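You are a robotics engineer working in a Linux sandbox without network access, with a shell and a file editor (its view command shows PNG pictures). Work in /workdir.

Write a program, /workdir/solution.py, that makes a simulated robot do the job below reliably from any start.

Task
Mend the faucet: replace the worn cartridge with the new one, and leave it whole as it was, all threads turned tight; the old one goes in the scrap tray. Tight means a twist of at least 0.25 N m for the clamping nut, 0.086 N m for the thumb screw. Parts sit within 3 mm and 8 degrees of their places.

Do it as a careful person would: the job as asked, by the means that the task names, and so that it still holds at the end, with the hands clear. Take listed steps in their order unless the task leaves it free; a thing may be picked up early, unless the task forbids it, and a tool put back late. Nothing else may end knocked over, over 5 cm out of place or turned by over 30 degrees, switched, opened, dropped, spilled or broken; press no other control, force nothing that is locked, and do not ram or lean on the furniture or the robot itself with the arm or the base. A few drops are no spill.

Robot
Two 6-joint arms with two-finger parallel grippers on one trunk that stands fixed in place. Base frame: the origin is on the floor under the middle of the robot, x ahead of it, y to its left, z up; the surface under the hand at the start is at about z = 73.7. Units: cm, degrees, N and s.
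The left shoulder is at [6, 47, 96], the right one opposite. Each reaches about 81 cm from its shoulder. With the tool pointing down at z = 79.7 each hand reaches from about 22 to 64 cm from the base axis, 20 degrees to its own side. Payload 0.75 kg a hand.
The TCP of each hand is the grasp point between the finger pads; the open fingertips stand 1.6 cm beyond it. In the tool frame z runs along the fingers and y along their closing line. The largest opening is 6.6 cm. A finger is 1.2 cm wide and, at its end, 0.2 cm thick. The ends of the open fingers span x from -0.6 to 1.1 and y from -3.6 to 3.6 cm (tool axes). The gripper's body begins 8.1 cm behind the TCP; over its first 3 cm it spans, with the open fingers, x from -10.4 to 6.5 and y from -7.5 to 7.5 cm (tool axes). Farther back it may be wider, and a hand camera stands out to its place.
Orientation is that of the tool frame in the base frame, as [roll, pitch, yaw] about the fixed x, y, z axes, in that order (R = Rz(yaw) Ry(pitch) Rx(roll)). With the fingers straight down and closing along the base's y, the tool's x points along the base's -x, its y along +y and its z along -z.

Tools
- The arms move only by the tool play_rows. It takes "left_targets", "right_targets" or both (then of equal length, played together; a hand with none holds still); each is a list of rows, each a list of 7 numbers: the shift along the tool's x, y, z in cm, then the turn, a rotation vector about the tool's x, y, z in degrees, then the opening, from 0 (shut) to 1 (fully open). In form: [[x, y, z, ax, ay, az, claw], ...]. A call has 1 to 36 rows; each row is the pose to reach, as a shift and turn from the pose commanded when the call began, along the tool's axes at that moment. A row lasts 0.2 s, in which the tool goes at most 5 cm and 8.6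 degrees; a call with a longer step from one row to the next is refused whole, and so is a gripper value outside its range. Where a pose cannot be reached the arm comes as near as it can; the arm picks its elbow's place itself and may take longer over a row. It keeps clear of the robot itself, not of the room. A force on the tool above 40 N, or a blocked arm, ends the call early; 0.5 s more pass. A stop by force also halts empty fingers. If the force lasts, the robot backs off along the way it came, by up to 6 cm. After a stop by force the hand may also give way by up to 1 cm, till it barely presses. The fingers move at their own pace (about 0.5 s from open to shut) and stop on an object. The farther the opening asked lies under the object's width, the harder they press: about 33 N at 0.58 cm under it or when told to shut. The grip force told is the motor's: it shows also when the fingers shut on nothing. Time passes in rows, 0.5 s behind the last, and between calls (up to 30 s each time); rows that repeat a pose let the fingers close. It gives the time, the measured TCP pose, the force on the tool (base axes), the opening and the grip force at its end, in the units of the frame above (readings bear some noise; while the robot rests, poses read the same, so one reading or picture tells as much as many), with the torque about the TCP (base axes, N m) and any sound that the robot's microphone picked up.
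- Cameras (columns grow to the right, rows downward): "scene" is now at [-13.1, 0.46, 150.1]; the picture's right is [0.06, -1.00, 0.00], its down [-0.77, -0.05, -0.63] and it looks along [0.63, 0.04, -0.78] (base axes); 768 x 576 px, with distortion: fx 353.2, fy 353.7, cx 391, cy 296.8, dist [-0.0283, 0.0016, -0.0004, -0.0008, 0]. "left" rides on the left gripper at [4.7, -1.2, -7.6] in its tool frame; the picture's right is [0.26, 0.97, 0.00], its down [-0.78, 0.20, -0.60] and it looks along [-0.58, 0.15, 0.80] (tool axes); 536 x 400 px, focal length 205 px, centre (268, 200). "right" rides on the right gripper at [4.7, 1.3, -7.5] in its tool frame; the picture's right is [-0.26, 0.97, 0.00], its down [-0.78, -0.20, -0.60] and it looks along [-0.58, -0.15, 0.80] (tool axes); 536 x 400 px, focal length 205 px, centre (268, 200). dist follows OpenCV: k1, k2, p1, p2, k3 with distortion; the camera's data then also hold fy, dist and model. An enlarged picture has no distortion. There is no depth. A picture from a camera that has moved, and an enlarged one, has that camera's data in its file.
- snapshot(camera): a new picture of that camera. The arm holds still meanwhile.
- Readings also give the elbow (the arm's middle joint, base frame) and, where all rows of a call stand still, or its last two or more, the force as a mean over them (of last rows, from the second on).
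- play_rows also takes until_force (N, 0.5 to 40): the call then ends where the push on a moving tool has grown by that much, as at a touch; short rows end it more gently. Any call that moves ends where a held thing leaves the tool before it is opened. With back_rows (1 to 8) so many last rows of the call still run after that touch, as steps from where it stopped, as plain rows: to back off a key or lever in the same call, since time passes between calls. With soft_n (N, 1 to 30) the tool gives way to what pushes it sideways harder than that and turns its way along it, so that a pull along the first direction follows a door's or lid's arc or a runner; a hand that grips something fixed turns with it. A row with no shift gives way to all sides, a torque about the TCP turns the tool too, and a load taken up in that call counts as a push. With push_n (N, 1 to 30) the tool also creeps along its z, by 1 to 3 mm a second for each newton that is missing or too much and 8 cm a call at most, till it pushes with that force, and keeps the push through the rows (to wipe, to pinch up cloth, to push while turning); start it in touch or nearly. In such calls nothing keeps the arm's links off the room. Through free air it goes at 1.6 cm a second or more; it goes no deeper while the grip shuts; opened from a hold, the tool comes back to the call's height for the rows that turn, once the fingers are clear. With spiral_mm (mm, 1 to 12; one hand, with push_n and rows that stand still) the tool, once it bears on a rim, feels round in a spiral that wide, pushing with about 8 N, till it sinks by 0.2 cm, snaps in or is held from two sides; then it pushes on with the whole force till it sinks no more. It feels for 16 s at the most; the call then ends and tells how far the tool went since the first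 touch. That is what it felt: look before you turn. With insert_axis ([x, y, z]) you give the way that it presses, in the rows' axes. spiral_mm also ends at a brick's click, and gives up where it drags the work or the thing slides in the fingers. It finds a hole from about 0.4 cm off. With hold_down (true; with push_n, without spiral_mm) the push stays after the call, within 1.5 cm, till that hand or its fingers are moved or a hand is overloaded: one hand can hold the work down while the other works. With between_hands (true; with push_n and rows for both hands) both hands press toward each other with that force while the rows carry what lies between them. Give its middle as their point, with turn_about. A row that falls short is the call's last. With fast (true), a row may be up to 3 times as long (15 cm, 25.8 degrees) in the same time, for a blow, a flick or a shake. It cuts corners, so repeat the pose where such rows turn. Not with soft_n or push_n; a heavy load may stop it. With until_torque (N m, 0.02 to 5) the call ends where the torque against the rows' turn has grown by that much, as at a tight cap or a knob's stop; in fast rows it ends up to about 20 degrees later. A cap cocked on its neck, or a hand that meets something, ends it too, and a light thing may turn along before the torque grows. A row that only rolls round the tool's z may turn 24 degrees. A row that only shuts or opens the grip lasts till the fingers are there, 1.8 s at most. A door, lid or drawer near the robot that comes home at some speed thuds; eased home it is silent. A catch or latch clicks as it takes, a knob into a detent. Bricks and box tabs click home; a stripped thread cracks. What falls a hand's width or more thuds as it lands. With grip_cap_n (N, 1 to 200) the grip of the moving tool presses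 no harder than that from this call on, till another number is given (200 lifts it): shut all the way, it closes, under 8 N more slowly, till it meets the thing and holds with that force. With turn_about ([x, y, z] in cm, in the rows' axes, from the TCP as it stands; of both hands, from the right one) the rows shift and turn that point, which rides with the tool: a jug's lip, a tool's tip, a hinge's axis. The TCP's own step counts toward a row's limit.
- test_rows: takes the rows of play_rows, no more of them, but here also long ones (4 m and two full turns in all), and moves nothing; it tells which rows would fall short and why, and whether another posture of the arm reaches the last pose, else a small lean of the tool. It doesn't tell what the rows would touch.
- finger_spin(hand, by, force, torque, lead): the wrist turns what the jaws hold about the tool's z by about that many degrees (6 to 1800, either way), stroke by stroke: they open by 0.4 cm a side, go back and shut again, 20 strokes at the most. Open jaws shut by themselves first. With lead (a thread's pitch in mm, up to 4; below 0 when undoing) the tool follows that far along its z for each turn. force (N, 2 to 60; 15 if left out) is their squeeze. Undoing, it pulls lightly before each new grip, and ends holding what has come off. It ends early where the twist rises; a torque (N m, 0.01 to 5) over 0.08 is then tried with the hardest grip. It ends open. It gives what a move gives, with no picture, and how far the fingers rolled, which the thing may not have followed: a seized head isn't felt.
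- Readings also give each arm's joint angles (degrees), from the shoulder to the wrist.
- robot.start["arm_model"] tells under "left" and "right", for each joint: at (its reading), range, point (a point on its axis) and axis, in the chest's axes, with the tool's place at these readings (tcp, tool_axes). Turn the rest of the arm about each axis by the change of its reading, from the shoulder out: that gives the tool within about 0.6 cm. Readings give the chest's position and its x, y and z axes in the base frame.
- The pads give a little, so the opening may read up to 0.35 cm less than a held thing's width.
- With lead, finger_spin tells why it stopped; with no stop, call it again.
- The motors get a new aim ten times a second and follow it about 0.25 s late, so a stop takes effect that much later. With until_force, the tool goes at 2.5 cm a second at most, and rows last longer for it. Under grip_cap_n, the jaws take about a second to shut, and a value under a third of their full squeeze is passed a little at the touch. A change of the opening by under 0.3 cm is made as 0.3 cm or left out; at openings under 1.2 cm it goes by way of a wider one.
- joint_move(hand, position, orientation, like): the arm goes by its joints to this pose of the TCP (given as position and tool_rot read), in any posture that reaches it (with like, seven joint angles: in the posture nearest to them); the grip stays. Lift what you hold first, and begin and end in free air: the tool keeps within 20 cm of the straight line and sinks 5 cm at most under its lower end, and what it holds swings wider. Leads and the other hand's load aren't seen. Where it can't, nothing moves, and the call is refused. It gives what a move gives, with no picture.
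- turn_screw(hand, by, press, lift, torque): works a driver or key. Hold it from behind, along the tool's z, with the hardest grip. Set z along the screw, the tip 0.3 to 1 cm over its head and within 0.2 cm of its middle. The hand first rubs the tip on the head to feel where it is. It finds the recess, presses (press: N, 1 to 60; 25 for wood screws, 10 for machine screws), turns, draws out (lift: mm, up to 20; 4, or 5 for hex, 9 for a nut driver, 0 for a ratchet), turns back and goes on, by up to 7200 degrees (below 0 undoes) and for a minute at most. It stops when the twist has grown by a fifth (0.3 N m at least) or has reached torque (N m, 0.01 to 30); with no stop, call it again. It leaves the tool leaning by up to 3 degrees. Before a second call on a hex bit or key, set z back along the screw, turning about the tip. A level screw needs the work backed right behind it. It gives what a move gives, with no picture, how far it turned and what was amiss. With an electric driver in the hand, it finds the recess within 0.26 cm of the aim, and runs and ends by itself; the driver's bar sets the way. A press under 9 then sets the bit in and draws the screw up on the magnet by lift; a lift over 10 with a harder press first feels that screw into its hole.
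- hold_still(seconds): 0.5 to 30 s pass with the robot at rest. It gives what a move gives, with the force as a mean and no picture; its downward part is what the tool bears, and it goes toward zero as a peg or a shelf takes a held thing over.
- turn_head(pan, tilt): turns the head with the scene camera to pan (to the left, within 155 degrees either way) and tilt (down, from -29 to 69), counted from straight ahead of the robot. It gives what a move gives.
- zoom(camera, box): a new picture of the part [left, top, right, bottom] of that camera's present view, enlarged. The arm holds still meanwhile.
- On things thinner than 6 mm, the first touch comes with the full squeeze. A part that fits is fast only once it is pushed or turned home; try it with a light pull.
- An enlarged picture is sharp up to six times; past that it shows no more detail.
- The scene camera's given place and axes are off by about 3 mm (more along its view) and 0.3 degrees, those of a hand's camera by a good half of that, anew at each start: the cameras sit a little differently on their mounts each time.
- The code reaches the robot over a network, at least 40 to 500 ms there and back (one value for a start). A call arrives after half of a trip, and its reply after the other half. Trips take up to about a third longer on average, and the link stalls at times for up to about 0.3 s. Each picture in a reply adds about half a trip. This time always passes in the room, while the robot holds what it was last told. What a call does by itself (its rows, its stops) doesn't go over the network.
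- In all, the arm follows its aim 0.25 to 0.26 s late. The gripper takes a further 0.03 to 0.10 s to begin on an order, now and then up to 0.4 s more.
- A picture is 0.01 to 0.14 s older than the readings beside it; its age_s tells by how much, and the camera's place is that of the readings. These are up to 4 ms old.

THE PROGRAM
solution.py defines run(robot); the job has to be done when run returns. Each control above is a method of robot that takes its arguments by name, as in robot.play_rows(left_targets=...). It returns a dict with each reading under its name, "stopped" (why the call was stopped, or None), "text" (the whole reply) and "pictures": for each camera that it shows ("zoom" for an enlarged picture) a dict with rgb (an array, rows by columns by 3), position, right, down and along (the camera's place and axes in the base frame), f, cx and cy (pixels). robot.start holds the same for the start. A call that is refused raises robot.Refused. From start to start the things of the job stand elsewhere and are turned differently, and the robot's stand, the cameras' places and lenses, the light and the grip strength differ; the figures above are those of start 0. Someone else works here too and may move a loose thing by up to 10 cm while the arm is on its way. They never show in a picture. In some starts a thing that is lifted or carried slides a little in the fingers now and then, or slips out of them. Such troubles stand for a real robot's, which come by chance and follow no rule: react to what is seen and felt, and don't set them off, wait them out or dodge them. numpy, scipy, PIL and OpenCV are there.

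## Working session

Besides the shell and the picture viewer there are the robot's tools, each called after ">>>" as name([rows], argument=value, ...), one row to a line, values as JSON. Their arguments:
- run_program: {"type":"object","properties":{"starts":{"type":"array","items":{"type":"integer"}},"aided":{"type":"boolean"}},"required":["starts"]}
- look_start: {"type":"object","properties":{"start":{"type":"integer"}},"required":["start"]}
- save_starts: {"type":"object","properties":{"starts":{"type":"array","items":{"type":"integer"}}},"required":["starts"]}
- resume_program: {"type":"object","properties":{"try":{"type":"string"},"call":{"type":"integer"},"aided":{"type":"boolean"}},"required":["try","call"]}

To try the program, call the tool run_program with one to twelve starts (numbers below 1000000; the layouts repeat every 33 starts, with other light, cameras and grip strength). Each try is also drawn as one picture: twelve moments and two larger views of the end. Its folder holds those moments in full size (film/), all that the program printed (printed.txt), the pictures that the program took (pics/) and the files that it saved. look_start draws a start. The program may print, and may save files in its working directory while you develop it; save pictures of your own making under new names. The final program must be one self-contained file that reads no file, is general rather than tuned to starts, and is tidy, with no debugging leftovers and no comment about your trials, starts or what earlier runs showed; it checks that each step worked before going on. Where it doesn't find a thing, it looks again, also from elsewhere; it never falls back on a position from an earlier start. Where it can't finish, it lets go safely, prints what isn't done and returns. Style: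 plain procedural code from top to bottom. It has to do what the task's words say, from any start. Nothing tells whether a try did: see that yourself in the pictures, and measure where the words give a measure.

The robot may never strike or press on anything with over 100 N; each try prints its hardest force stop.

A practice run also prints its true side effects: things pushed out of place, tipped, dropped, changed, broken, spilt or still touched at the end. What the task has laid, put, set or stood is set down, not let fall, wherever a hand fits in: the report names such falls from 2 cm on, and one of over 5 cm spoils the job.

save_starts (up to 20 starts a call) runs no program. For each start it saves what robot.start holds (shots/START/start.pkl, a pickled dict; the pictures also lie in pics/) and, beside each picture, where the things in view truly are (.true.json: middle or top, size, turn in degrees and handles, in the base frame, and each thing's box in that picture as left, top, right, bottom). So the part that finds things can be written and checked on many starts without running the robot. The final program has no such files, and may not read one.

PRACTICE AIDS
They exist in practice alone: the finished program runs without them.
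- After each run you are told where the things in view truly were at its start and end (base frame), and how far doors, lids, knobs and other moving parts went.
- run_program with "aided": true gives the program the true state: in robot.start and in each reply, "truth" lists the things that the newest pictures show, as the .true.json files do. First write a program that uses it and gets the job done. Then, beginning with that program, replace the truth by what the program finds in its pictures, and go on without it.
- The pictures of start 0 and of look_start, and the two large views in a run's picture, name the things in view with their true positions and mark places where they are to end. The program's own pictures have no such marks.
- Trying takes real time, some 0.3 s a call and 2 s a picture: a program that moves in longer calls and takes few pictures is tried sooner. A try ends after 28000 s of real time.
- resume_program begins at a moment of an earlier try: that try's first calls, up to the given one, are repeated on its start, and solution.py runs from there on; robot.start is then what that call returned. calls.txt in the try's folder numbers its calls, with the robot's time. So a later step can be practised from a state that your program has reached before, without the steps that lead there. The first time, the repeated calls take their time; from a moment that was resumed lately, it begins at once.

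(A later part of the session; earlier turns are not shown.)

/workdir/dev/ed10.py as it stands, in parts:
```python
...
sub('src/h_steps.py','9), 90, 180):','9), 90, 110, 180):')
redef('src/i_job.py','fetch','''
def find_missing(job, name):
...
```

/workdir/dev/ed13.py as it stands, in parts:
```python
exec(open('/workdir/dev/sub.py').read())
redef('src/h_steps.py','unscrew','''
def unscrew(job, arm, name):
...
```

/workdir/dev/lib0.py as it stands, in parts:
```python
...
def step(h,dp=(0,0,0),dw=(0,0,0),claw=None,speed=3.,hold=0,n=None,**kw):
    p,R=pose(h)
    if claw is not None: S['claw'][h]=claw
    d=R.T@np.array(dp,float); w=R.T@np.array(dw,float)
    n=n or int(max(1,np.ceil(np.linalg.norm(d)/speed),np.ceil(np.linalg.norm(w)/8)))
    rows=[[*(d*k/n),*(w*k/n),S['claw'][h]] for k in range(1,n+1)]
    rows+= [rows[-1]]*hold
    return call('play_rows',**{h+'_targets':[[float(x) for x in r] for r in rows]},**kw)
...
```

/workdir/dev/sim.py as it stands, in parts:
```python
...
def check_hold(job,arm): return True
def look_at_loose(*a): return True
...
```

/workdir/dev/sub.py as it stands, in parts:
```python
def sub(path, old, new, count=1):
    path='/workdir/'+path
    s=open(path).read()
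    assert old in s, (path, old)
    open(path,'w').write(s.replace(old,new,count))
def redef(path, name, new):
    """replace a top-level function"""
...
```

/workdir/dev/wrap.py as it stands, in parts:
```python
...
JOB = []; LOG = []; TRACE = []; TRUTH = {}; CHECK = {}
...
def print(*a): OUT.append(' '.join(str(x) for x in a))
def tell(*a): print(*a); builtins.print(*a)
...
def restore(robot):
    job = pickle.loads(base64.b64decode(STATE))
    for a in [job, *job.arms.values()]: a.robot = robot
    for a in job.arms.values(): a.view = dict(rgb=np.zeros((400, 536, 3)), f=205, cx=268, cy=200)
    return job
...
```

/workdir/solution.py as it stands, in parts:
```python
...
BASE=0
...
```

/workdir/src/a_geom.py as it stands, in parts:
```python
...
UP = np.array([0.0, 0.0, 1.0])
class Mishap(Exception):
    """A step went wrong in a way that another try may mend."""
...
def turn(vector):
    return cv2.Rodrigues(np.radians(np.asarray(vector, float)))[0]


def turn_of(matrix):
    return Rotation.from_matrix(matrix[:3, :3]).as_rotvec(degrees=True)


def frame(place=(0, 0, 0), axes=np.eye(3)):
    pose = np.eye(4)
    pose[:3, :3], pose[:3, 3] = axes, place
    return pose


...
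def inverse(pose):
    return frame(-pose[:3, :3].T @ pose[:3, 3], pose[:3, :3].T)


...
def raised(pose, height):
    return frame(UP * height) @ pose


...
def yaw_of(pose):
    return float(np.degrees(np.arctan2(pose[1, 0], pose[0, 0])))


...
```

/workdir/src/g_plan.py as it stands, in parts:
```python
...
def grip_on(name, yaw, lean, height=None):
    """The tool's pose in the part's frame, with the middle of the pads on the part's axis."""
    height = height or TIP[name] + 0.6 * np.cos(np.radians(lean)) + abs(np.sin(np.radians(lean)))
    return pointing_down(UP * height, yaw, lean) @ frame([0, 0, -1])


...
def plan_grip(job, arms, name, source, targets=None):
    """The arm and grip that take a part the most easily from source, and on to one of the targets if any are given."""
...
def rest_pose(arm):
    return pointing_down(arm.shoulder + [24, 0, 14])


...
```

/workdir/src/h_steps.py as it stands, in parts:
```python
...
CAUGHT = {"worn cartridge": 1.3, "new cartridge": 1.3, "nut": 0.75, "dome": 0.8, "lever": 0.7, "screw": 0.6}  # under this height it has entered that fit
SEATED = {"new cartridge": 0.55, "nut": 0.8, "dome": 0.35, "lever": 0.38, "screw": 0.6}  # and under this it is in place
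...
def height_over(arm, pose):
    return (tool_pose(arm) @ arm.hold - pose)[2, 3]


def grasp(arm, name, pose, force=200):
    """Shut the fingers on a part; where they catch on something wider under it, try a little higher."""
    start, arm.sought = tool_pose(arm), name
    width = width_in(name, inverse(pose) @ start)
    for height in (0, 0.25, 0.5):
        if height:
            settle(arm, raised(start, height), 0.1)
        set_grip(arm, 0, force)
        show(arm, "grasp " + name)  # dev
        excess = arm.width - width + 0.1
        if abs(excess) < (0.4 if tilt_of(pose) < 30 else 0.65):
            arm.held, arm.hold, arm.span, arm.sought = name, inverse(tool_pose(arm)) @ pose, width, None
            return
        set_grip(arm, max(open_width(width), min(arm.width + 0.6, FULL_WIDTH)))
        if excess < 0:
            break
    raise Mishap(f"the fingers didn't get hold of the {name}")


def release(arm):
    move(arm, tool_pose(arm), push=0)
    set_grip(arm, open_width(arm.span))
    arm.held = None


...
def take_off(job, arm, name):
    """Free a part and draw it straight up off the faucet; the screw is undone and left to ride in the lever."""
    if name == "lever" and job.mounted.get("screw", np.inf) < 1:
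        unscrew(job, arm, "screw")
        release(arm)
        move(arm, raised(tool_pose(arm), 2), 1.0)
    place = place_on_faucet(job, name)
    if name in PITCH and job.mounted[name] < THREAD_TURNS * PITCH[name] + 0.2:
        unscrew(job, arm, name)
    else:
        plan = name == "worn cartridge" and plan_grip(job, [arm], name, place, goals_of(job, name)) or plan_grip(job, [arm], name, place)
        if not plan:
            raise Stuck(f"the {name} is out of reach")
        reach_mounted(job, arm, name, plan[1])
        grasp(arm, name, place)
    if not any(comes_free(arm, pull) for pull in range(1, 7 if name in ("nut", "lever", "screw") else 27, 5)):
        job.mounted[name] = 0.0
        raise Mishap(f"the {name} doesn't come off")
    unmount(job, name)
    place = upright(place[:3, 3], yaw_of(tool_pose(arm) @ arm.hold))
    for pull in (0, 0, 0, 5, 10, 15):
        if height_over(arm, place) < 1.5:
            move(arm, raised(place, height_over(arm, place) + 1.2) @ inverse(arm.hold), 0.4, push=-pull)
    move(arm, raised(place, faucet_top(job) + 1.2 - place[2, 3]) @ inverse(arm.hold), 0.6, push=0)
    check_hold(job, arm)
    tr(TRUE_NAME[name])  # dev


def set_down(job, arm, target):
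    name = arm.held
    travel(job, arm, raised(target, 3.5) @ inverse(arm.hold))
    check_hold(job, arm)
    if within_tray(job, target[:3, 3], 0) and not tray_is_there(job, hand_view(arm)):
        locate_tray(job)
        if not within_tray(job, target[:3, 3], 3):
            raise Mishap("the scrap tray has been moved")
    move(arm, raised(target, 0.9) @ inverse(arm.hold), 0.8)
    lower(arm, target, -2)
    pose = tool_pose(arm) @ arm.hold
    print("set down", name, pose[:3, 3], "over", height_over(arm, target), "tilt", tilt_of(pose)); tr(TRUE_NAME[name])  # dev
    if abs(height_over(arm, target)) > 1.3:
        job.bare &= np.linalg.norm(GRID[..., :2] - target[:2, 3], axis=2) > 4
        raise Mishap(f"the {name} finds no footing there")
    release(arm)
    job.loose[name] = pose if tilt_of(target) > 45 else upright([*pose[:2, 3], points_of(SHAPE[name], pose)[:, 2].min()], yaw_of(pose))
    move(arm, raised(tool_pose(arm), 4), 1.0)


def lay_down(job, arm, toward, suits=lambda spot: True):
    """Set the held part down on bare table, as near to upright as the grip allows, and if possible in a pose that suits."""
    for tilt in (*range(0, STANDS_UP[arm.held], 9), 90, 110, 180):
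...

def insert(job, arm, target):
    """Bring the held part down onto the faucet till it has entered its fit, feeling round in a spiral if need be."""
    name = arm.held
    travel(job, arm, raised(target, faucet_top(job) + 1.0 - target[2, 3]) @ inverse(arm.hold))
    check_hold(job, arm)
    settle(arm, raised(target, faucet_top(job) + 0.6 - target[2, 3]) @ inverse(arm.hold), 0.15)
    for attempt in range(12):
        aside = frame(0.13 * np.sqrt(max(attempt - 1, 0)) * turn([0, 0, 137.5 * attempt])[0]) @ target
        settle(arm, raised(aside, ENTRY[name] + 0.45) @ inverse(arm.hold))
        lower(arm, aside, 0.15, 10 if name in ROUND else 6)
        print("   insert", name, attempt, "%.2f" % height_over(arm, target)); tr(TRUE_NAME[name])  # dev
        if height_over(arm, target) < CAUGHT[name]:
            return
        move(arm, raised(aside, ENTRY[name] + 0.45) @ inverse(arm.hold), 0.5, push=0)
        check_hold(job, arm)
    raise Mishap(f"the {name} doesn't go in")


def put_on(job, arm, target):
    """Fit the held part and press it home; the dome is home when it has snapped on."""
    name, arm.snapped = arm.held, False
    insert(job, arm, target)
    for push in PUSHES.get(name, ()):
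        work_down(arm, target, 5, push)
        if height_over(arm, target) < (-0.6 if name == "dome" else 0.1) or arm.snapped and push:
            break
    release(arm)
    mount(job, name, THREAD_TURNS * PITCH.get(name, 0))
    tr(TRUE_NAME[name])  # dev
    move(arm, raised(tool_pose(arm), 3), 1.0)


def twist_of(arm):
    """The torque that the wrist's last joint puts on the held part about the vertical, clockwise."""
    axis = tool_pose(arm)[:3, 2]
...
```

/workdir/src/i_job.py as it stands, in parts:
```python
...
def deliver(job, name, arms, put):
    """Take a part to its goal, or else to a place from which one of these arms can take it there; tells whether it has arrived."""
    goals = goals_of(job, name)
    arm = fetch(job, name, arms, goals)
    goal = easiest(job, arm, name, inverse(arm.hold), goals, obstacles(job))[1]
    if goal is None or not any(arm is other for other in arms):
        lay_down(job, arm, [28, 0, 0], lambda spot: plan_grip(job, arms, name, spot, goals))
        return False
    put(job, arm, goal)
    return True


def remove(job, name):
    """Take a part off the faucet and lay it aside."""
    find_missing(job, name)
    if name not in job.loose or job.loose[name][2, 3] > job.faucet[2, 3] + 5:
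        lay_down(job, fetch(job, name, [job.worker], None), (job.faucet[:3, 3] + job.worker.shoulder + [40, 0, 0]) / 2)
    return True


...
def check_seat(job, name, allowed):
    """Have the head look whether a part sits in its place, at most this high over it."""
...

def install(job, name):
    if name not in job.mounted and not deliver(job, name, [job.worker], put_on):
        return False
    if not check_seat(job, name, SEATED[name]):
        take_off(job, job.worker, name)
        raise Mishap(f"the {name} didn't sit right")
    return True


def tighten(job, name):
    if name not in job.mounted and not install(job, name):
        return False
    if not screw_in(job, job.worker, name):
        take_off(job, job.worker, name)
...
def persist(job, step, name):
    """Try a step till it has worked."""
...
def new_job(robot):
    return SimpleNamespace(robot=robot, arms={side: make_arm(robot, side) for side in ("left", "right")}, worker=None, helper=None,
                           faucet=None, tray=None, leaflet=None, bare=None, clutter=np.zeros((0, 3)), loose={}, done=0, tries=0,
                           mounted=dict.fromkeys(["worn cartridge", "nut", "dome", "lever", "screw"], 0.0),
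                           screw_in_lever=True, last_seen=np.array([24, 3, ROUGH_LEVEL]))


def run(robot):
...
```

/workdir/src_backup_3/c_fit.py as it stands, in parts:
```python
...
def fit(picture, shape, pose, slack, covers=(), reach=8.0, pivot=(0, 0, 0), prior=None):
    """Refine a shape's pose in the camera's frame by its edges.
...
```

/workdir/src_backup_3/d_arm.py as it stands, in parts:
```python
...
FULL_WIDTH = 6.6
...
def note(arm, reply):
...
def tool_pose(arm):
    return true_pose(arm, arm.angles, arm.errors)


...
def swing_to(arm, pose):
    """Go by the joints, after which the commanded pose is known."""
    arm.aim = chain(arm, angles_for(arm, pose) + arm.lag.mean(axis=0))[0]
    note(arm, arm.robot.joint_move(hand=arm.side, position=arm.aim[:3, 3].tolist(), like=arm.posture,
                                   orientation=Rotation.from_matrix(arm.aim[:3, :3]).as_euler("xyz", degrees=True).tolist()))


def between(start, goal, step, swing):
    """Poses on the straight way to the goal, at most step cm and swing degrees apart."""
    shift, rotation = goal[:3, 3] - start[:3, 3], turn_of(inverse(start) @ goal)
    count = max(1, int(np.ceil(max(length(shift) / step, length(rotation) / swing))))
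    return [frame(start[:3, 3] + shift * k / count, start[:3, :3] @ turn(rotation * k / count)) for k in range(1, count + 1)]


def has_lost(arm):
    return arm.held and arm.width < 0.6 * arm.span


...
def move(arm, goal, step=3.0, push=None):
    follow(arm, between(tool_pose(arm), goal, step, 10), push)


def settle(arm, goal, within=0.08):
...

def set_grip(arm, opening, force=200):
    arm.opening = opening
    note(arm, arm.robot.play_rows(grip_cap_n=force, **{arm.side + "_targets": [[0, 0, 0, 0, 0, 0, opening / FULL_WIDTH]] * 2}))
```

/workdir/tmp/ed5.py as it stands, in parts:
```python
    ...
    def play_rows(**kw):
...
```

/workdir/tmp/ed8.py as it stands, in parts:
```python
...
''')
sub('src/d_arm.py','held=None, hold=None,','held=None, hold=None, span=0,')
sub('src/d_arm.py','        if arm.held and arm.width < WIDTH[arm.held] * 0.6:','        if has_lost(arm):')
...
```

```bash
cd /workdir && cat src/g_plan.py
```

```text
# ---------------------------------------------------------------- choosing grips and ways

ROUND = ("nut", "dome", "screw")
TIP = {"worn cartridge": 4.85, "new cartridge": 4.85, "nut": 0.55, "dome": 0.7, "lever": 0.45, "screw": 0.4}  # fingertips over the foot
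WIDTH = {"worn cartridge": 0.98, "new cartridge": 0.98, "nut": 4.42, "dome": 5.05, "lever": 3.8, "screw": 1.74}
LEANS = (0, 10, 18, 25, 32, 38, 44, 50, 58, 66)
WAISTS = {"worn cartridge": (2.5, 5.8), "new cartridge": (2.5, 5.8), "nut": (1.4,), "dome": (1.6,), "lever": (0.4, 1.2), "screw": (0.7, 1.15)}


def open_width(width):
    return min(width + (1.5 if width < 3.5 else 2.2), FULL_WIDTH)


def grip_on(name, yaw, lean, height=None):
    """The tool's pose in the part's frame, with the middle of the pads on the part's axis."""
    height = height or TIP[name] + 0.6 * np.cos(np.radians(lean)) + abs(np.sin(np.radians(lean)))
    return pointing_down(UP * height, yaw, lean) @ frame([0, 0, -1])


def width_in(name, grip):
    """How wide a part is between the pads: by its ends, by the cartridge's body, or as it is usually taken."""
    if abs(grip[2, 1]) > 0.7:
        return SHAPE[name][0]["corners"][:, 2].max()
    return 3.2 if "cartridge" in name and apply(grip, [0, 0, 1])[2] < 3.5 else WIDTH[name]


@lru_cache
def usual_grips(name):
    """Grips on a standing part, each with its drawback; those on the lever keep clear of its handle."""
    leans = (*LEANS, *np.negative(LEANS[1:6]))
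    if name != "lever":
        return [(3 * (lean < 0), grip_on(name, yaw, lean)) for lean in leans for yaw in range(0, 360, 20 if name in ROUND else 90)]
    grips = [(3 * (lean < 0) + 4 * (abs(yaw) > 40), grip_on(name, side + yaw, lean)) for lean in leans for side in (0, 180) for yaw in range(-44, 45, 11)]
    hand, points = hand_shape(open_width(WIDTH[name])), points_of(SHAPE[name], np.eye(4))
    return [(drawback, grip) for drawback, grip in grips if clearance(hand, grip, points[points[:, 0] < -4]) > 0.45]


def rescue_grips(name, source):
    """Grips from above on a fallen part, each with its drawback: the nearer to its top the hand is, the sooner it can be stood up."""
    grips = [grip_on(name, yaw, lean, height) for height in WAISTS[name] for lean in range(-175, 181, 5) for yaw in range(0, 360, 15)]
    if name in ("nut", "dome", "lever"):
        middle = SHAPE[name][0]["corners"][:, 2].max() / 2
        grips += [upright(UP * middle, yaw) @ frame([0, -1, 0], turn([-90, 0, 0]) @ turn([0, 0, roll])) for yaw in range(0, 360, 15) for roll in (0, 180)]
    points, result = points_of(SHAPE[name], source), []
    for grip in [grip for grip in grips if tilt_of(source @ grip) > 115 and abs((source @ grip)[2, 1]) < 0.7]:
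        tool, width = source @ grip, width_in(name, grip)
        if points_of(finger_shape(open_width(width)), tool)[:, 2].min() > points[:, 2].min() - 0.05 and clearance(finger_shape(width + 0.7), tool, points) > 0:
            result.append(((180 - tilt_of(grip)) / 5 + 12 * abs(tool[2, 1]) + 10 * abs(grip[2, 1]) + (width < 1), grip))
    return sorted(result, key=lambda item: item[0])


def seat_of(job, name):
    return raised(job.faucet, SEAT[name])


def place_on_faucet(job, name):
    return raised(seat_of(job, name), job.mounted[name])


def faucet_top(job):
    return points_of(faucet_shape(job.mounted), job.faucet)[:, 2].max()


def obstacles(job, but=None):
    return np.vstack([job.clutter] + [points_of(shape, pose) for shape, pose in known_things(job) if pose is not job.loose.get(but)])


def clearance(shape, pose, points):
    local = apply(inverse(pose), points).T
    return min((piece["planes"][:, :3] @ local + piece["planes"][:, 3:]).max(axis=0).min() for piece in shape if piece["planes"] is not None)


def strain(job, arm, hand, tool, points, rise):
    """How awkward it is to work at this pose and to rise from it; infinite where that can't be done."""
    lowest = apply(tool, np.vstack([piece["corners"] for piece in hand[2:]]))[:, 2].min()
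    if lowest < job.faucet[2, 3] + 0.5 or not reaches(arm, tool) or not reaches(arm, raised(tool, rise)):
        return np.inf
    room = min(clearance(hand, raised(tool, height), points) for height in (0, rise / 2, rise))
    if room < 0.1:
        return np.inf
    angles, spread = angles_for(arm, tool), length((tool[:3, 3] - arm.shoulder)[:2])
    return (angles[5] / 110) ** 4 + (angles[3] / 45) ** 2 + (180 - tilt_of(tool)) / 20 + 1 / (room + 0.3) + 20 / angles[2] + (32 / spread) ** 6


def rise_from(job, name, pose):
    """How far the hand rises straight up from a part's place: clear of what lies under it where it sits on the faucet."""
    if length((pose - job.faucet)[:2, 3]) > 1:
        return 6.0
    return {"nut": 6.7, "dome": 7.0}.get(name, 3.2)


def easiest(job, arm, name, grip, poses, points):
    """Of these poses of a part, the one that is the easiest with this grip, as (strain, pose)."""
    hand = hand_shape(open_width(width_in(name, grip)))
    choices = [(strain(job, arm, hand, pose @ grip, points, rise_from(job, name, pose)), pose) for pose in poses]
    return min([(np.inf, None)] + choices, key=lambda item: item[0])


def plan_grip(job, arms, name, source, targets=None):
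    """The arm and grip that take a part the most easily from source, and on to one of the targets if any are given."""
    points, best = obstacles(job, name), (np.inf, None)
    for drawback, grip in rescue_grips(name, source) if tilt_of(source) > 30 else usual_grips(name):
        least = drawback + (180 - tilt_of(source @ grip) + (180 - tilt_of(grip) if targets else 0)) / 20
        for arm in arms if least < best[0] else ():
            total = drawback + easiest(job, arm, name, grip, [source], points)[0]
            if targets and total < best[0]:
                total += easiest(job, arm, name, grip, targets, points)[0]
            best = min(best, (total, (arm, grip)), key=lambda item: item[0])
    return best[1]


def plan_strokes(job, arm, name):
    """The least lean that leaves the hand room to turn a threaded part, and the yaws between which it can go."""
    place, points = place_on_faucet(job, name), obstacles(job)
    middle = round(heading_to(arm, place[:3, 3]) - yaw_of(place))
    choices = []
    for lean in LEANS:
        ends = [middle, middle]
        for end, way in enumerate((-5, 5)):
            while abs(ends[end] - middle) < 90 and easiest(job, arm, name, grip_on(name, ends[end] + way, lean), [place], points)[0] < np.inf:
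                ends[end] += way
        choices.append((lean, *ends))
    if not any(high - low >= 20 for _, low, high in choices):
        raise Stuck(f"the hand has no room to turn the {name}")
    return max(choices, key=lambda item: min(item[2] - item[1], 80) - item[0])


def goals_of(job, name):
    """The poses in which a part may end: in the middle of the scrap tray, or on its seat."""
    if name == "worn cartridge":
        return resting_poses(name, apply(job.tray, UP * 0.4))
    return [seat_of(job, name) @ upright(0, yaw) for yaw in range(0, 360, {"lever": 360, "new cartridge": 180}.get(name, 20))]


def free_spots(job, arm, toward, tilt):
    """Poses on bare table, well apart from other things, in which the arm can set down what it holds; the best first.

    The part is tipped by tilt in the way that makes the hand lean less.
    """
    points, shape = obstacles(job), SHAPE[arm.held]
    hinge = np.cross(UP, arm.hold[2, :3]) + 0.01 * arm.hold[1, :3]
    tipped = frame(axes=turn(tilt * hinge / length(hinge)))
    tipped = raised(tipped, -points_of(shape, tipped)[:, 2].min())
    gaps = np.minimum(ndimage.distance_transform_edt(job.bare) * CELL + 1, KDTree(points[:, :2]).query(GRID[..., :2])[0])
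    places, rooms = GRID[::3, ::3].reshape(-1, 3) + UP * job.faucet[2, 3], gaps[::3, ::3].ravel()
    costs = np.linalg.norm((places - toward)[:, :2], axis=1) / 10 + 50 / np.clip(rooms, 1, 9)
    for index in (index for index in costs.argsort() if rooms[index] > (6 if tilt else 3)):
        facing = heading_to(arm, places[index]) - yaw_of(tipped @ inverse(arm.hold)) + 180
        poses = [upright(places[index], facing + yaw) @ tipped for yaw in range(-120, 121, 30)]
        poses = [pose for pose in poses if reaches(arm, pose @ inverse(arm.hold)) and at_places(gaps, points_of(shape, pose)).min() > 1.5]
        choices = [easiest(job, arm, arm.held, inverse(arm.hold), [pose], points) for pose in poses]
        for effort, pose in sorted(choices, key=lambda item: item[0])[:3]:
            if effort < 7:
                rooms[np.linalg.norm(places - places[index], axis=1) < 4] = 0
                yield pose


def no_lower_than(arm, pose, level):
    """The pose raised to this level, and drawn in as far as the arm's length then asks."""
    pose, inward = raised(pose, max(level - pose[2, 3], 0)), np.r_[arm.shoulder[:2] - pose[:2, 3], 0]
    while angles_for(arm, pose)[2] < 15:
        pose = frame(0.3 * inward / length(inward)) @ pose
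    return pose


def way_across(arm, start, goal, level):
    """The tool's way by the joints from over the start to over the goal, no lower than this level."""
    ends = [no_lower_than(arm, pose, level) for pose in (start, goal)]
    first, last = (angles_for(arm, pose) for pose in ends)
    count = int(max(length((ends[1] - ends[0])[:3, 3]) / 3, abs(last - first).max() / 12) * (2 if arm.held else 1)) + 2
    shares = (1 - np.cos(np.linspace(0, np.pi, count + 1))) / 2
    return [no_lower_than(arm, true_pose(arm, first + (last - first) * share, arm.errors), level) for share in shares]


def travel(job, arm, goal):
    """Go to the goal, crossing on the lowest level that is well clear of everything; a load is carried as low as it can be."""
    start, points = tool_pose(arm), obstacles(job)
    bodies = [(hand_shape(arm.width), np.eye(4))] + ([(shape_of(job, arm.held), arm.hold)] if arm.held else [])
    floor = job.faucet[2, 3] + 7.5 + max(pose[2, 3] - points_of(shape, pose @ at)[:, 2].min() for shape, at in bodies for pose in (start, goal))

    def is_clear(pose, gap):
        return all(clearance(shape, pose @ at, points) > gap for shape, at in bodies)

    for level in floor + np.arange(22):
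        across = way_across(arm, start, goal, level)
        if all(is_clear(pose, 1.5) for pose in across):
            break
    heights = np.array([pose[2, 3] for pose in [start, *across, goal]])
    for k, pose in enumerate(across if arm.held else (), 1):
        while heights[k] > floor + 0.5 and is_clear(raised(pose, heights[k] - 1 - pose[2, 3]), 2):
            heights[k] -= 1
    heights = ndimage.maximum_filter(np.minimum(np.maximum.accumulate(heights), np.maximum.accumulate(heights[::-1])[::-1]), 3)
    corners = [start, *(raised(pose, height - pose[2, 3]) for pose, height in zip(across, heights[1:])), goal]
    follow(arm, [pose for a, b in zip(corners, corners[1:]) for pose in between(a, b, 2.5 if arm.held else 3, 20)])


def rest_pose(arm):
    return pointing_down(arm.shoulder + [24, 0, 14])


def park(job, arm):
    if length((tool_pose(arm) - rest_pose(arm))[:3, 3]) > 5:
        travel(job, arm, rest_pose(arm))


def calibrate(job, arm):
    """Look at the faucet from as near as is safe, with the wrist rolled in three ways."""
    centre, hand, points = apply(job.faucet, UP * 16), hand_shape(FULL_WIDTH), obstacles(job)
    for roll in (0, -60, 60, -30, 30, 0):
        nearest = 9 if arm.sightings else 13
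        poses = [pointing_down(centre, heading_to(arm, centre), lean) @ frame([0, 0, -distance], turn([0, 0, roll]))
                 for distance in range(nearest, 40, 3) for lean in LEANS]
        poses = [pose for pose in poses if reaches(arm, raised(pose, 1)) and clearance(hand, pose, points) > nearest / 4]
        if poses and len(arm.sightings) < 3:
            travel(job, arm, poses[0])
            sight(job, arm)
    if arm is job.worker and len(arm.sightings) < 2:
        raise Stuck("the hand's camera doesn't make out the faucet")


def take_turn(job, arm):
    """Make way for this arm, and get to know it if it hasn't worked yet."""
    for other in job.arms.values():
        if other is not arm:
            park(job, other)
    if not arm.sightings:
        calibrate(job, arm)


def look_around(job, place):
    """Views of the table: by the head with the arms out of the way, then by the hands, from near this place outward."""
    for arm in job.arms.values():
        park(job, arm)
    for aside in (0, -30, 30):
        yield scene_view(job, pan_to(place) + aside)
    if job.faucet is None:
        return
    spots = sorted([[x, y] for x in (24, 40, 56) for y in range(-40, 61, 20)], key=lambda spot: length(spot - place[:2]))
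    for spot in [place[:2]] + spots:
        hand, points = hand_shape(FULL_WIDTH), obstacles(job)
        choices = [(arm, upright([*spot, job.faucet[2, 3] + height], heading_to(arm, spot)) @ pointing_down([-back, 0, 0], 0, lean))
                   for back in (3, 10) for arm in (job.worker, job.helper) for lean in (0, 15, 30) for height in (19, 26)]
        for arm, pose in [(arm, pose) for arm, pose in choices if not arm.held and reaches(arm, pose) and clearance(hand, pose, points) > 2.5][:1]:
            take_turn(job, arm)
            travel(job, arm, pose)
            yield hand_view(arm)
```

```bash
cd /workdir && cp -r src src_backup_4 && cat > dev/ed14.py <<'EOF'
exec(open('/workdir/dev/sub.py').read())
redef('src/d_arm.py','play','''def play_rows(arm, aims, **options):
    """Command these poses in one call; tells whether the robot let all of them run."""
    rows = [np.r_[step[:3, 3], turn_of(step), arm.opening / FULL_WIDTH].tolist() for step in inverse(arm.aim) @ aims]
    stopped = note(arm, arm.robot.play_rows(**{arm.side + "_targets": np.round(rows, 6).tolist()}, **options))["stopped"]
    arm.aim = aims[-1]
    if stopped:
        swing_to(arm, tool_pose(arm))
    return not stopped


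def play(arm, aims):
    """Command any number of poses one after the other; tells whether the robot let all of them run."""
    aims = [pose for a, b in zip([arm.aim] + aims, aims) for pose in between(a, b, 6, 24)]
    for first in range(0, len(aims), 36):
        done = play_rows(arm, aims[first:first + 36], fast=True)
        if has_lost(arm):
            raise Mishap(f"the {arm.held} slipped out of the fingers")
        if not done:
            return False
    return True
''')
sub('src/d_arm.py','''arm.opening / FULL_WIDTH].tolist() for step in inverse''','''arm.opening / FULL_WIDTH] for step in inverse''')
redef('src/d_arm.py','set_grip','''def set_grip(arm, opening, force=200):
    arm.opening = opening
    play_rows(arm, [arm.aim] * 2, grip_cap_n=force)
''')
sub('src/h_steps.py','''        check_hold(job, arm)
    raise Mishap(f"the {name} doesn't go in")''','''        check_hold(job, arm)
    lay_down(job, arm, beside_faucet(job))
    raise Mishap(f"the {name} doesn't go in")''')
sub('src/g_plan.py','''def faucet_top(job):''','''def beside_faucet(job):
    return (job.faucet[:3, 3] + job.worker.shoulder + [40, 0, 0]) / 2


def faucet_top(job):''')
sub('src/i_job.py','''(job.faucet[:3, 3] + job.worker.shoulder + [40, 0, 0]) / 2)''','''beside_faucet(job))''')
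redef('src/i_job.py','install','''def install(job, name):
    """Put a part on the faucet, and take it off again if it sits wrong; where the screw may hold the lever up, that is fitted anew first."""
    if name not in job.mounted and not deliver(job, name, [job.worker], put_on):
        return False
    if check_seat(job, name, SEATED[name]):
        return True
    if job.worker.held:
        deliver(job, job.worker.held, [job.worker], put_on)
        take_off(job, job.worker, name)
    else:
        take_off(job, job.worker, list(job.mounted)[-1])
    raise Mishap(f"the {name} didn't sit right")
''')
EOF
python3 dev/ed14.py && grep -n "def seat_error" -A32 src/f_find.py && cat dev/mk.py dev/pre.py 2>/dev/null | head -150
```

```text
227:def seat_error(job, name):
228-    """By how much the head sees a part stand over its seat on the faucet and turned from it; None where it isn't seen there."""
229-    view = scene_view(job, pan_to(job.faucet[:3, 3]))
230-    faucet, others = inverse(view.camera) @ job.faucet, {part: height for part, height in job.mounted.items() if part != name}
231-    picture = close_up(job.robot, "scene", view.whole, apply(faucet, [UP * 2, UP * 23]), 10)
232-    covers = [(faucet_shape({**others, name: 0})[len(STAND):], faucet)]
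233-    faucet = search(picture, STAND, [faucet], 24, [1, 1, 1, 0.3, 0.3, 0.5], covers, (0, 0, 10))[0]
234-    covers = [(faucet_shape(others), faucet)]
235-    fits = [fit(picture, SHAPE[name], faucet @ upright(UP * (SEAT[name] + height), yaw), [0.05, 0.05, 0.3, 1.5, 1.5, 4], covers, 4)
236-            for height in np.arange(0, 3.1, 0.2) for yaw in ((-10, -5, 0, 5, 10) if name == "lever" else (0,))]
237-    fits += [fit(picture, SHAPE[name], pose @ frame(axes=turn([x, y, 0])), [0.08, 0.08, 0.3, 1.5, 1.5, 4], covers, 4)
238-             for pose, _ in sorted(fits, key=lambda item: -item[1])[:4] for x in (-3, 0, 3) for y in (-3, 0, 3)]
239-    pose, support = max(fits, key=lambda item: item[1])
240-    keep(picture, SHAPE[name], pose, covers, "seat %.2f" % support)  # dev
241-    pose = inverse(faucet) @ pose
242-    print("   seat", name, "%.2f" % support, pose[:3, 3] - UP * SEAT[name], turn_of(pose), np.array([f[1] for f in fits][:16])); tr(TRUE_NAME[name])  # dev
243-    return (pose[2, 3] - SEAT[name], yaw_of(pose)) if support > 0.36 else None
"""python3 dev/mk.py dev/xN.py [try call]  -> solution.py"""
import sys,glob,pickle,base64
src=''.join(open(f).read() for f in sorted(glob.glob('/workdir/src/*.py')))
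src=src.replace('def run(robot):','def real_run(robot):')
src+=open('/workdir/dev/wrap.py').read()
if len(sys.argv)>2:
    c=int(sys.argv[3]); src+='BASE=%d\nSTATE=%r\n'%(c,base64.b64encode(pickle.load(open('/workdir/runs/%s/check.pkl'%sys.argv[2],'rb'))[c]))
else: src+='BASE=0\n'
src+=open('/workdir/dev/common.py').read()+open(sys.argv[1]).read()
open('/workdir/solution.py','w').write(src)
compile(src,'s','exec')
```

```bash
cd /workdir && cat > dev/ed15.py <<'EOF'
exec(open('/workdir/dev/sub.py').read())
sub('src/g_plan.py','''def beside_faucet(job):
    return (job.faucet[:3, 3] + job.worker.shoulder + [40, 0, 0]) / 2


''','')
sub('src/i_job.py','''beside_faucet(job))''','''(job.faucet[:3, 3] + job.worker.shoulder + [40, 0, 0]) / 2)''')
sub('src/h_steps.py','''    lay_down(job, arm, beside_faucet(job))
    raise Mishap(f"the {name} doesn't go in")''','''    print(f"The {name} doesn't go in; it will be taken anew.")
    tell("[%d] NO FIT %s" % (len(LOG) + BASE, name))  # dev
    return False''')
sub('src/h_steps.py','''        if height_over(arm, target) < CAUGHT[name]:
            return
''','''        if height_over(arm, target) < CAUGHT[name]:
            return True
''')
sub('src/h_steps.py','''"""Bring the held part down onto the faucet till it has entered its fit, feeling round in a spiral if need be."""''','''"""Bring the held part down onto the faucet, feeling round in a spiral if need be; tells whether it has entered its fit."""''')
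sub('src/h_steps.py','''"""Fit the held part and press it home; the dome is home when it has snapped on."""''','''"""Fit the held part and press it home, the dome till it snaps on; tells whether it went in."""''')
sub('src/h_steps.py','''    insert(job, arm, target)
''','''    if not insert(job, arm, target):
        return False
''')
sub('src/h_steps.py','''    move(arm, raised(tool_pose(arm), 3), 1.0)


def twist_of''','''    move(arm, raised(tool_pose(arm), 3), 1.0)
    return True


def twist_of''')
sub('src/h_steps.py','''    move(arm, raised(tool_pose(arm), 4), 1.0)


def lay_down''','''    move(arm, raised(tool_pose(arm), 4), 1.0)
    return True


def lay_down''')
sub('src/i_job.py','''    if goal is None or not any(arm is other for other in arms):
        lay_down(job, arm, [28, 0, 0], lambda spot: plan_grip(job, arms, name, spot, goals))
        return False
    put(job, arm, goal)
    return True
''','''    if goal is not None and any(arm is other for other in arms) and put(job, arm, goal):
        return True
    lay_down(job, arm, [28, 0, 0], lambda spot: plan_grip(job, arms, name, spot, goals))
    return False
''')
EOF
python3 dev/ed15.py && cat > dev/x18.py <<'EOF'
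def main(robot):
    job = new_job(robot); JOB[:] = [job]
    for arm in job.arms.values(): swing_to(arm, rest_pose(arm))
    s0 = np.array(TRUTH['thumb screw']['centre']); l0 = TRUTH['faucet lever']['centre'][2]
    persist(job, survey, 'new cartridge')
    arm = job.worker; rng = np.random.default_rng(int(s0[0] * 100))
    def st():
        s, l = (TRUTH[n] for n in ('thumb screw', 'faucet lever'))
        return '%.1f/%d(%d,%d,%d)/%d' % (l['centre'][2] - l0, l['tilt'], *np.round((np.array(s['centre']) - s0) * 10), s['tilt'])
    for k in range(3):
        persist(job, remove, 'lever')
        look_at_loose(job, arm, 'lever', 30)
        place = raised(job.loose['lever'], 2.41); a = rng.integers(0, 360)
        tool = place @ grip_on('screw', yaw_of(inverse(place) @ tool_pose(arm)) + 180, 0)
        set_grip(arm, 3.5); move(arm, tool, 1.0); settle(arm, tool, 0.12); grasp(arm, 'screw', place)
        move(arm, frame(0.8 * turn([0, 0, a])[0] + UP * 0.1) @ tool, 0.3, push=2); release(arm)
        move(arm, raised(tool, 4), 1.0)
        while not deliver(job, 'lever', [arm], put_on): pass
        tell(k, len(LOG), a, st())
        persist(job, install, 'lever'); persist(job, tighten, 'screw')
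        tell('  ->', len(LOG), st())
EOF
python3 dev/mk.py dev/x17.py; cat dev/wrap.py dev/common.py | head -120
```

```text
# ================= dev wrapper
import pickle, time, base64, traceback
np.set_printoptions(precision=2, suppress=True, linewidth=200)
JOB = []; LOG = []; TRACE = []; TRUTH = {}; CHECK = {}
import builtins
OUT = []
def print(*a): OUT.append(' '.join(str(x) for x in a))
def tell(*a): print(*a); builtins.print(*a)
class Logged:
    def __init__(s, robot):
        s._r = robot; s.start = robot.start; s.Refused = robot.Refused; s.last = robot.start
        for t in robot.start.get('truth') or []: TRUTH[t['name']] = t
    def __getattr__(s, name):
        def f(**kw):
            r = getattr(s._r, name)(**kw)
            for t in r.get('truth') or []: TRUTH[t['name']] = t
            if 'left_position' in r: s.last = r
            LOG.append((name, kw, {k: v for k, v in r.items() if k != 'pictures'}, {c: {k: v for k, v in p.items() if k != 'rgb'} for c, p in r.get('pictures', {}).items()}))
            if r.get('stopped') or 'heard' in r.get('text', ''):
                print('   [%d] %s' % (len(LOG) + BASE, name), (r.get('stopped') or '')[:90], [l for l in r['text'].split('\n') if 'heard' in l])
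            return r
        return f
def tr(*names):
    for n in names:
        t = TRUTH.get(n)
        if t: print('     true', n, t['centre'], t.get('yaw'), t.get('tilt'), t.get('foot_top_z'))
def show(arm, tag=''):
    r = arm.robot.last; T = tool_pose(arm)
    print('[%d]' % (len(LOG) + BASE), tag, 't', r['t'], T[:3, 3], 'z', T[:3, 2][:2] * 57.3, 'yaw %.1f' % wrap(yaw_of(T) + 180), 'F', r.get(arm.side + '_mean force', r[arm.side + '_force']), 'T', r[arm.side + '_torque'], 'w', arm.width, r[arm.side + '_grasp_force'])
FITS = []
def keep(p, shape, pose, covers, tag):
    e = outline(p, shape, pose, covers)
    FITS.append((len(LOG), tag, project(p, apply(pose, e[:, :3])).astype(np.float32), pose))
def checkpoint(job, tag=''):
    arms = job.arms.values(); rob = job.robot
    for a in [job, *arms]: a.robot = None
    views = [a.view for a in arms]
    for a in arms: a.view = None
    CHECK[len(LOG) + BASE] = pickle.dumps(job)
    for a, v in zip(arms, views): a.view = v
    for a in [job, *arms]: a.robot = rob
    print('== checkpoint', len(LOG) + BASE, tag)
def restore(robot):
    job = pickle.loads(base64.b64decode(STATE))
    for a in [job, *job.arms.values()]: a.robot = robot
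    for a in job.arms.values(): a.view = dict(rgb=np.zeros((400, 536, 3)), f=205, cx=268, cy=200)
    return job
def run(robot):
    LOG.clear(); OUT.clear(); TRACE.clear(); TRUTH.clear(); CHECK.clear(); FITS.clear(); t0 = time.time()
    try: main(Logged(robot))
    except Exception: tell(traceback.format_exc()[-900:])
    finally:
        pickle.dump(LOG, open('log.pkl', 'wb')); pickle.dump(FITS, open('fits.pkl', 'wb')); pickle.dump(TRACE, open('trace.pkl', 'wb')); pickle.dump(CHECK, open('check.pkl', 'wb'))
        open('dev.txt', 'w').write('\n'.join(OUT) + '\n')
        tell('calls', len(LOG), 'pictures', sum(len(l[3]) for l in LOG), 'real %.0f s' % (time.time() - t0))
TRUE_NAME = {'screw': 'thumb screw', 'lever': 'faucet lever', 'dome': 'dome shroud', 'nut': 'clamping nut', 'worn cartridge': 'worn cartridge', 'new cartridge': 'new cartridge'}
def true_faucet():
    d = TRUTH['dome shroud']
    return upright([*d['centre'][:2], d['foot_top_z'][0] - 13.4], d['yaw'] + 90)
def true_loose(n):
    d = TRUTH[n]
    return upright([*d['centre'][:2], d['foot_top_z'][0]], d['yaw'] + 90)
```

```bash
cd /workdir && cat > dev/x19.py <<'EOF'
def main(robot):
    job = restore(robot); JOB[:] = [job]
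    robot.hold_still(seconds=0.5)
    for arm in job.arms.values(): note(arm, robot.last); swing_to(arm, tool_pose(arm))
    def st():
        return [(TRUTH[n]['centre'], TRUTH[n]['tilt']) for n in ('thumb screw', 'faucet lever')]
    tell(st())
    persist(job, install, 'lever'); tell(st()); persist(job, tighten, 'screw')
    tell('  ->', len(LOG), st())
EOF
python3 dev/mk.py dev/x19.py 042_start24 111
```

```text
(no output)
```

>>> resume_program(try="042_start24", call=111, aided=true)

```text
start 24: the program ran to its end; ended at 851 s after 381 calls; force stops 0; side effects: tp lever is still touched; tp lever does not stay where it was left; picture: runs/043_start24/film.png
truly, at the start (base frame, cm): new cartridge middle [34.2, -6.4, 77.8], turned 149.0 degrees; faucet lever middle [37.1, 9.8, 93.2], turned -82.0 degrees; dome shroud middle [40.4, 10.2, 89.6], turned -82.0 degrees; thumb screw middle [40.4, 10.2, 94.2], turned -82.0 degrees; scrap top [42.9, -21.7, 74.9], turned 8.0 degrees; drilled block middle [22.8, 28.0, 75.6], turned -82.0 degrees; scrap tray middle [42.9, -21.7, 75.9], turned 8.0 degrees
truly, at the end (base frame, cm): new cartridge middle [34.2, -6.4, 77.8], turned 149.0 degrees; faucet lever middle [37.1, 9.4, 95.7], turned -76.0 degrees; dome shroud middle [40.4, 10.2, 89.6], turned -77.0 degrees; thumb screw middle [39.9, 10.4, 96.8], turned 109.0 degrees; scrap top [42.9, -21.7, 74.9], turned 8.0 degrees; leaflet middle [64.2, -0.4, 87.7], turned -84.0 degrees; drilled block middle [22.8, 28.0, 75.6], turned -82.0 degrees; scrap tray middle [42.9, -21.7, 75.9], turned 8.0 degrees
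[([40.0, 10.3, 94.9], 7), ([37.1, 9.7, 93.6], 5)]
[129] MISHAP the screw slipped out of the fingers
[145] MISHAP the lever didn't sit right
[172] MISHAP the lever didn't sit right
[198] MISHAP the lever didn't sit right
[226] MISHAP the lever didn't sit right
[256] MISHAP the lever didn't sit right
[286] MISHAP the lever didn't sit right
[314] MISHAP the lever didn't sit right
[347] MISHAP the lever didn't sit right
[375] MISHAP the lever didn't sit right
[404] MISHAP the lever didn't sit right
[433] MISHAP the lever didn't sit right
[463] MISHAP the lever didn't sit right
[492] MISHAP the lever didn't sit right
Traceback (most recent call last):
  File "solution.py", line 1695, in run
    try: main(Logged(robot))
         ~~~~^^^^^^^^^^^^^^^
  File "solution.py", line 1717, in main
    persist(job, install, 'lever'); tell(st()); persist(job, tighten, 'screw')
    ~~~~~~~^^^^^^^^^^^^^^^^^^^^^^^
  File "solution.py", line 1606, in persist
    raise Stuck("too many tries failed")
<run_path>.Stuck: too many tries failed

calls 381 pictures 81 real 1461 s
```

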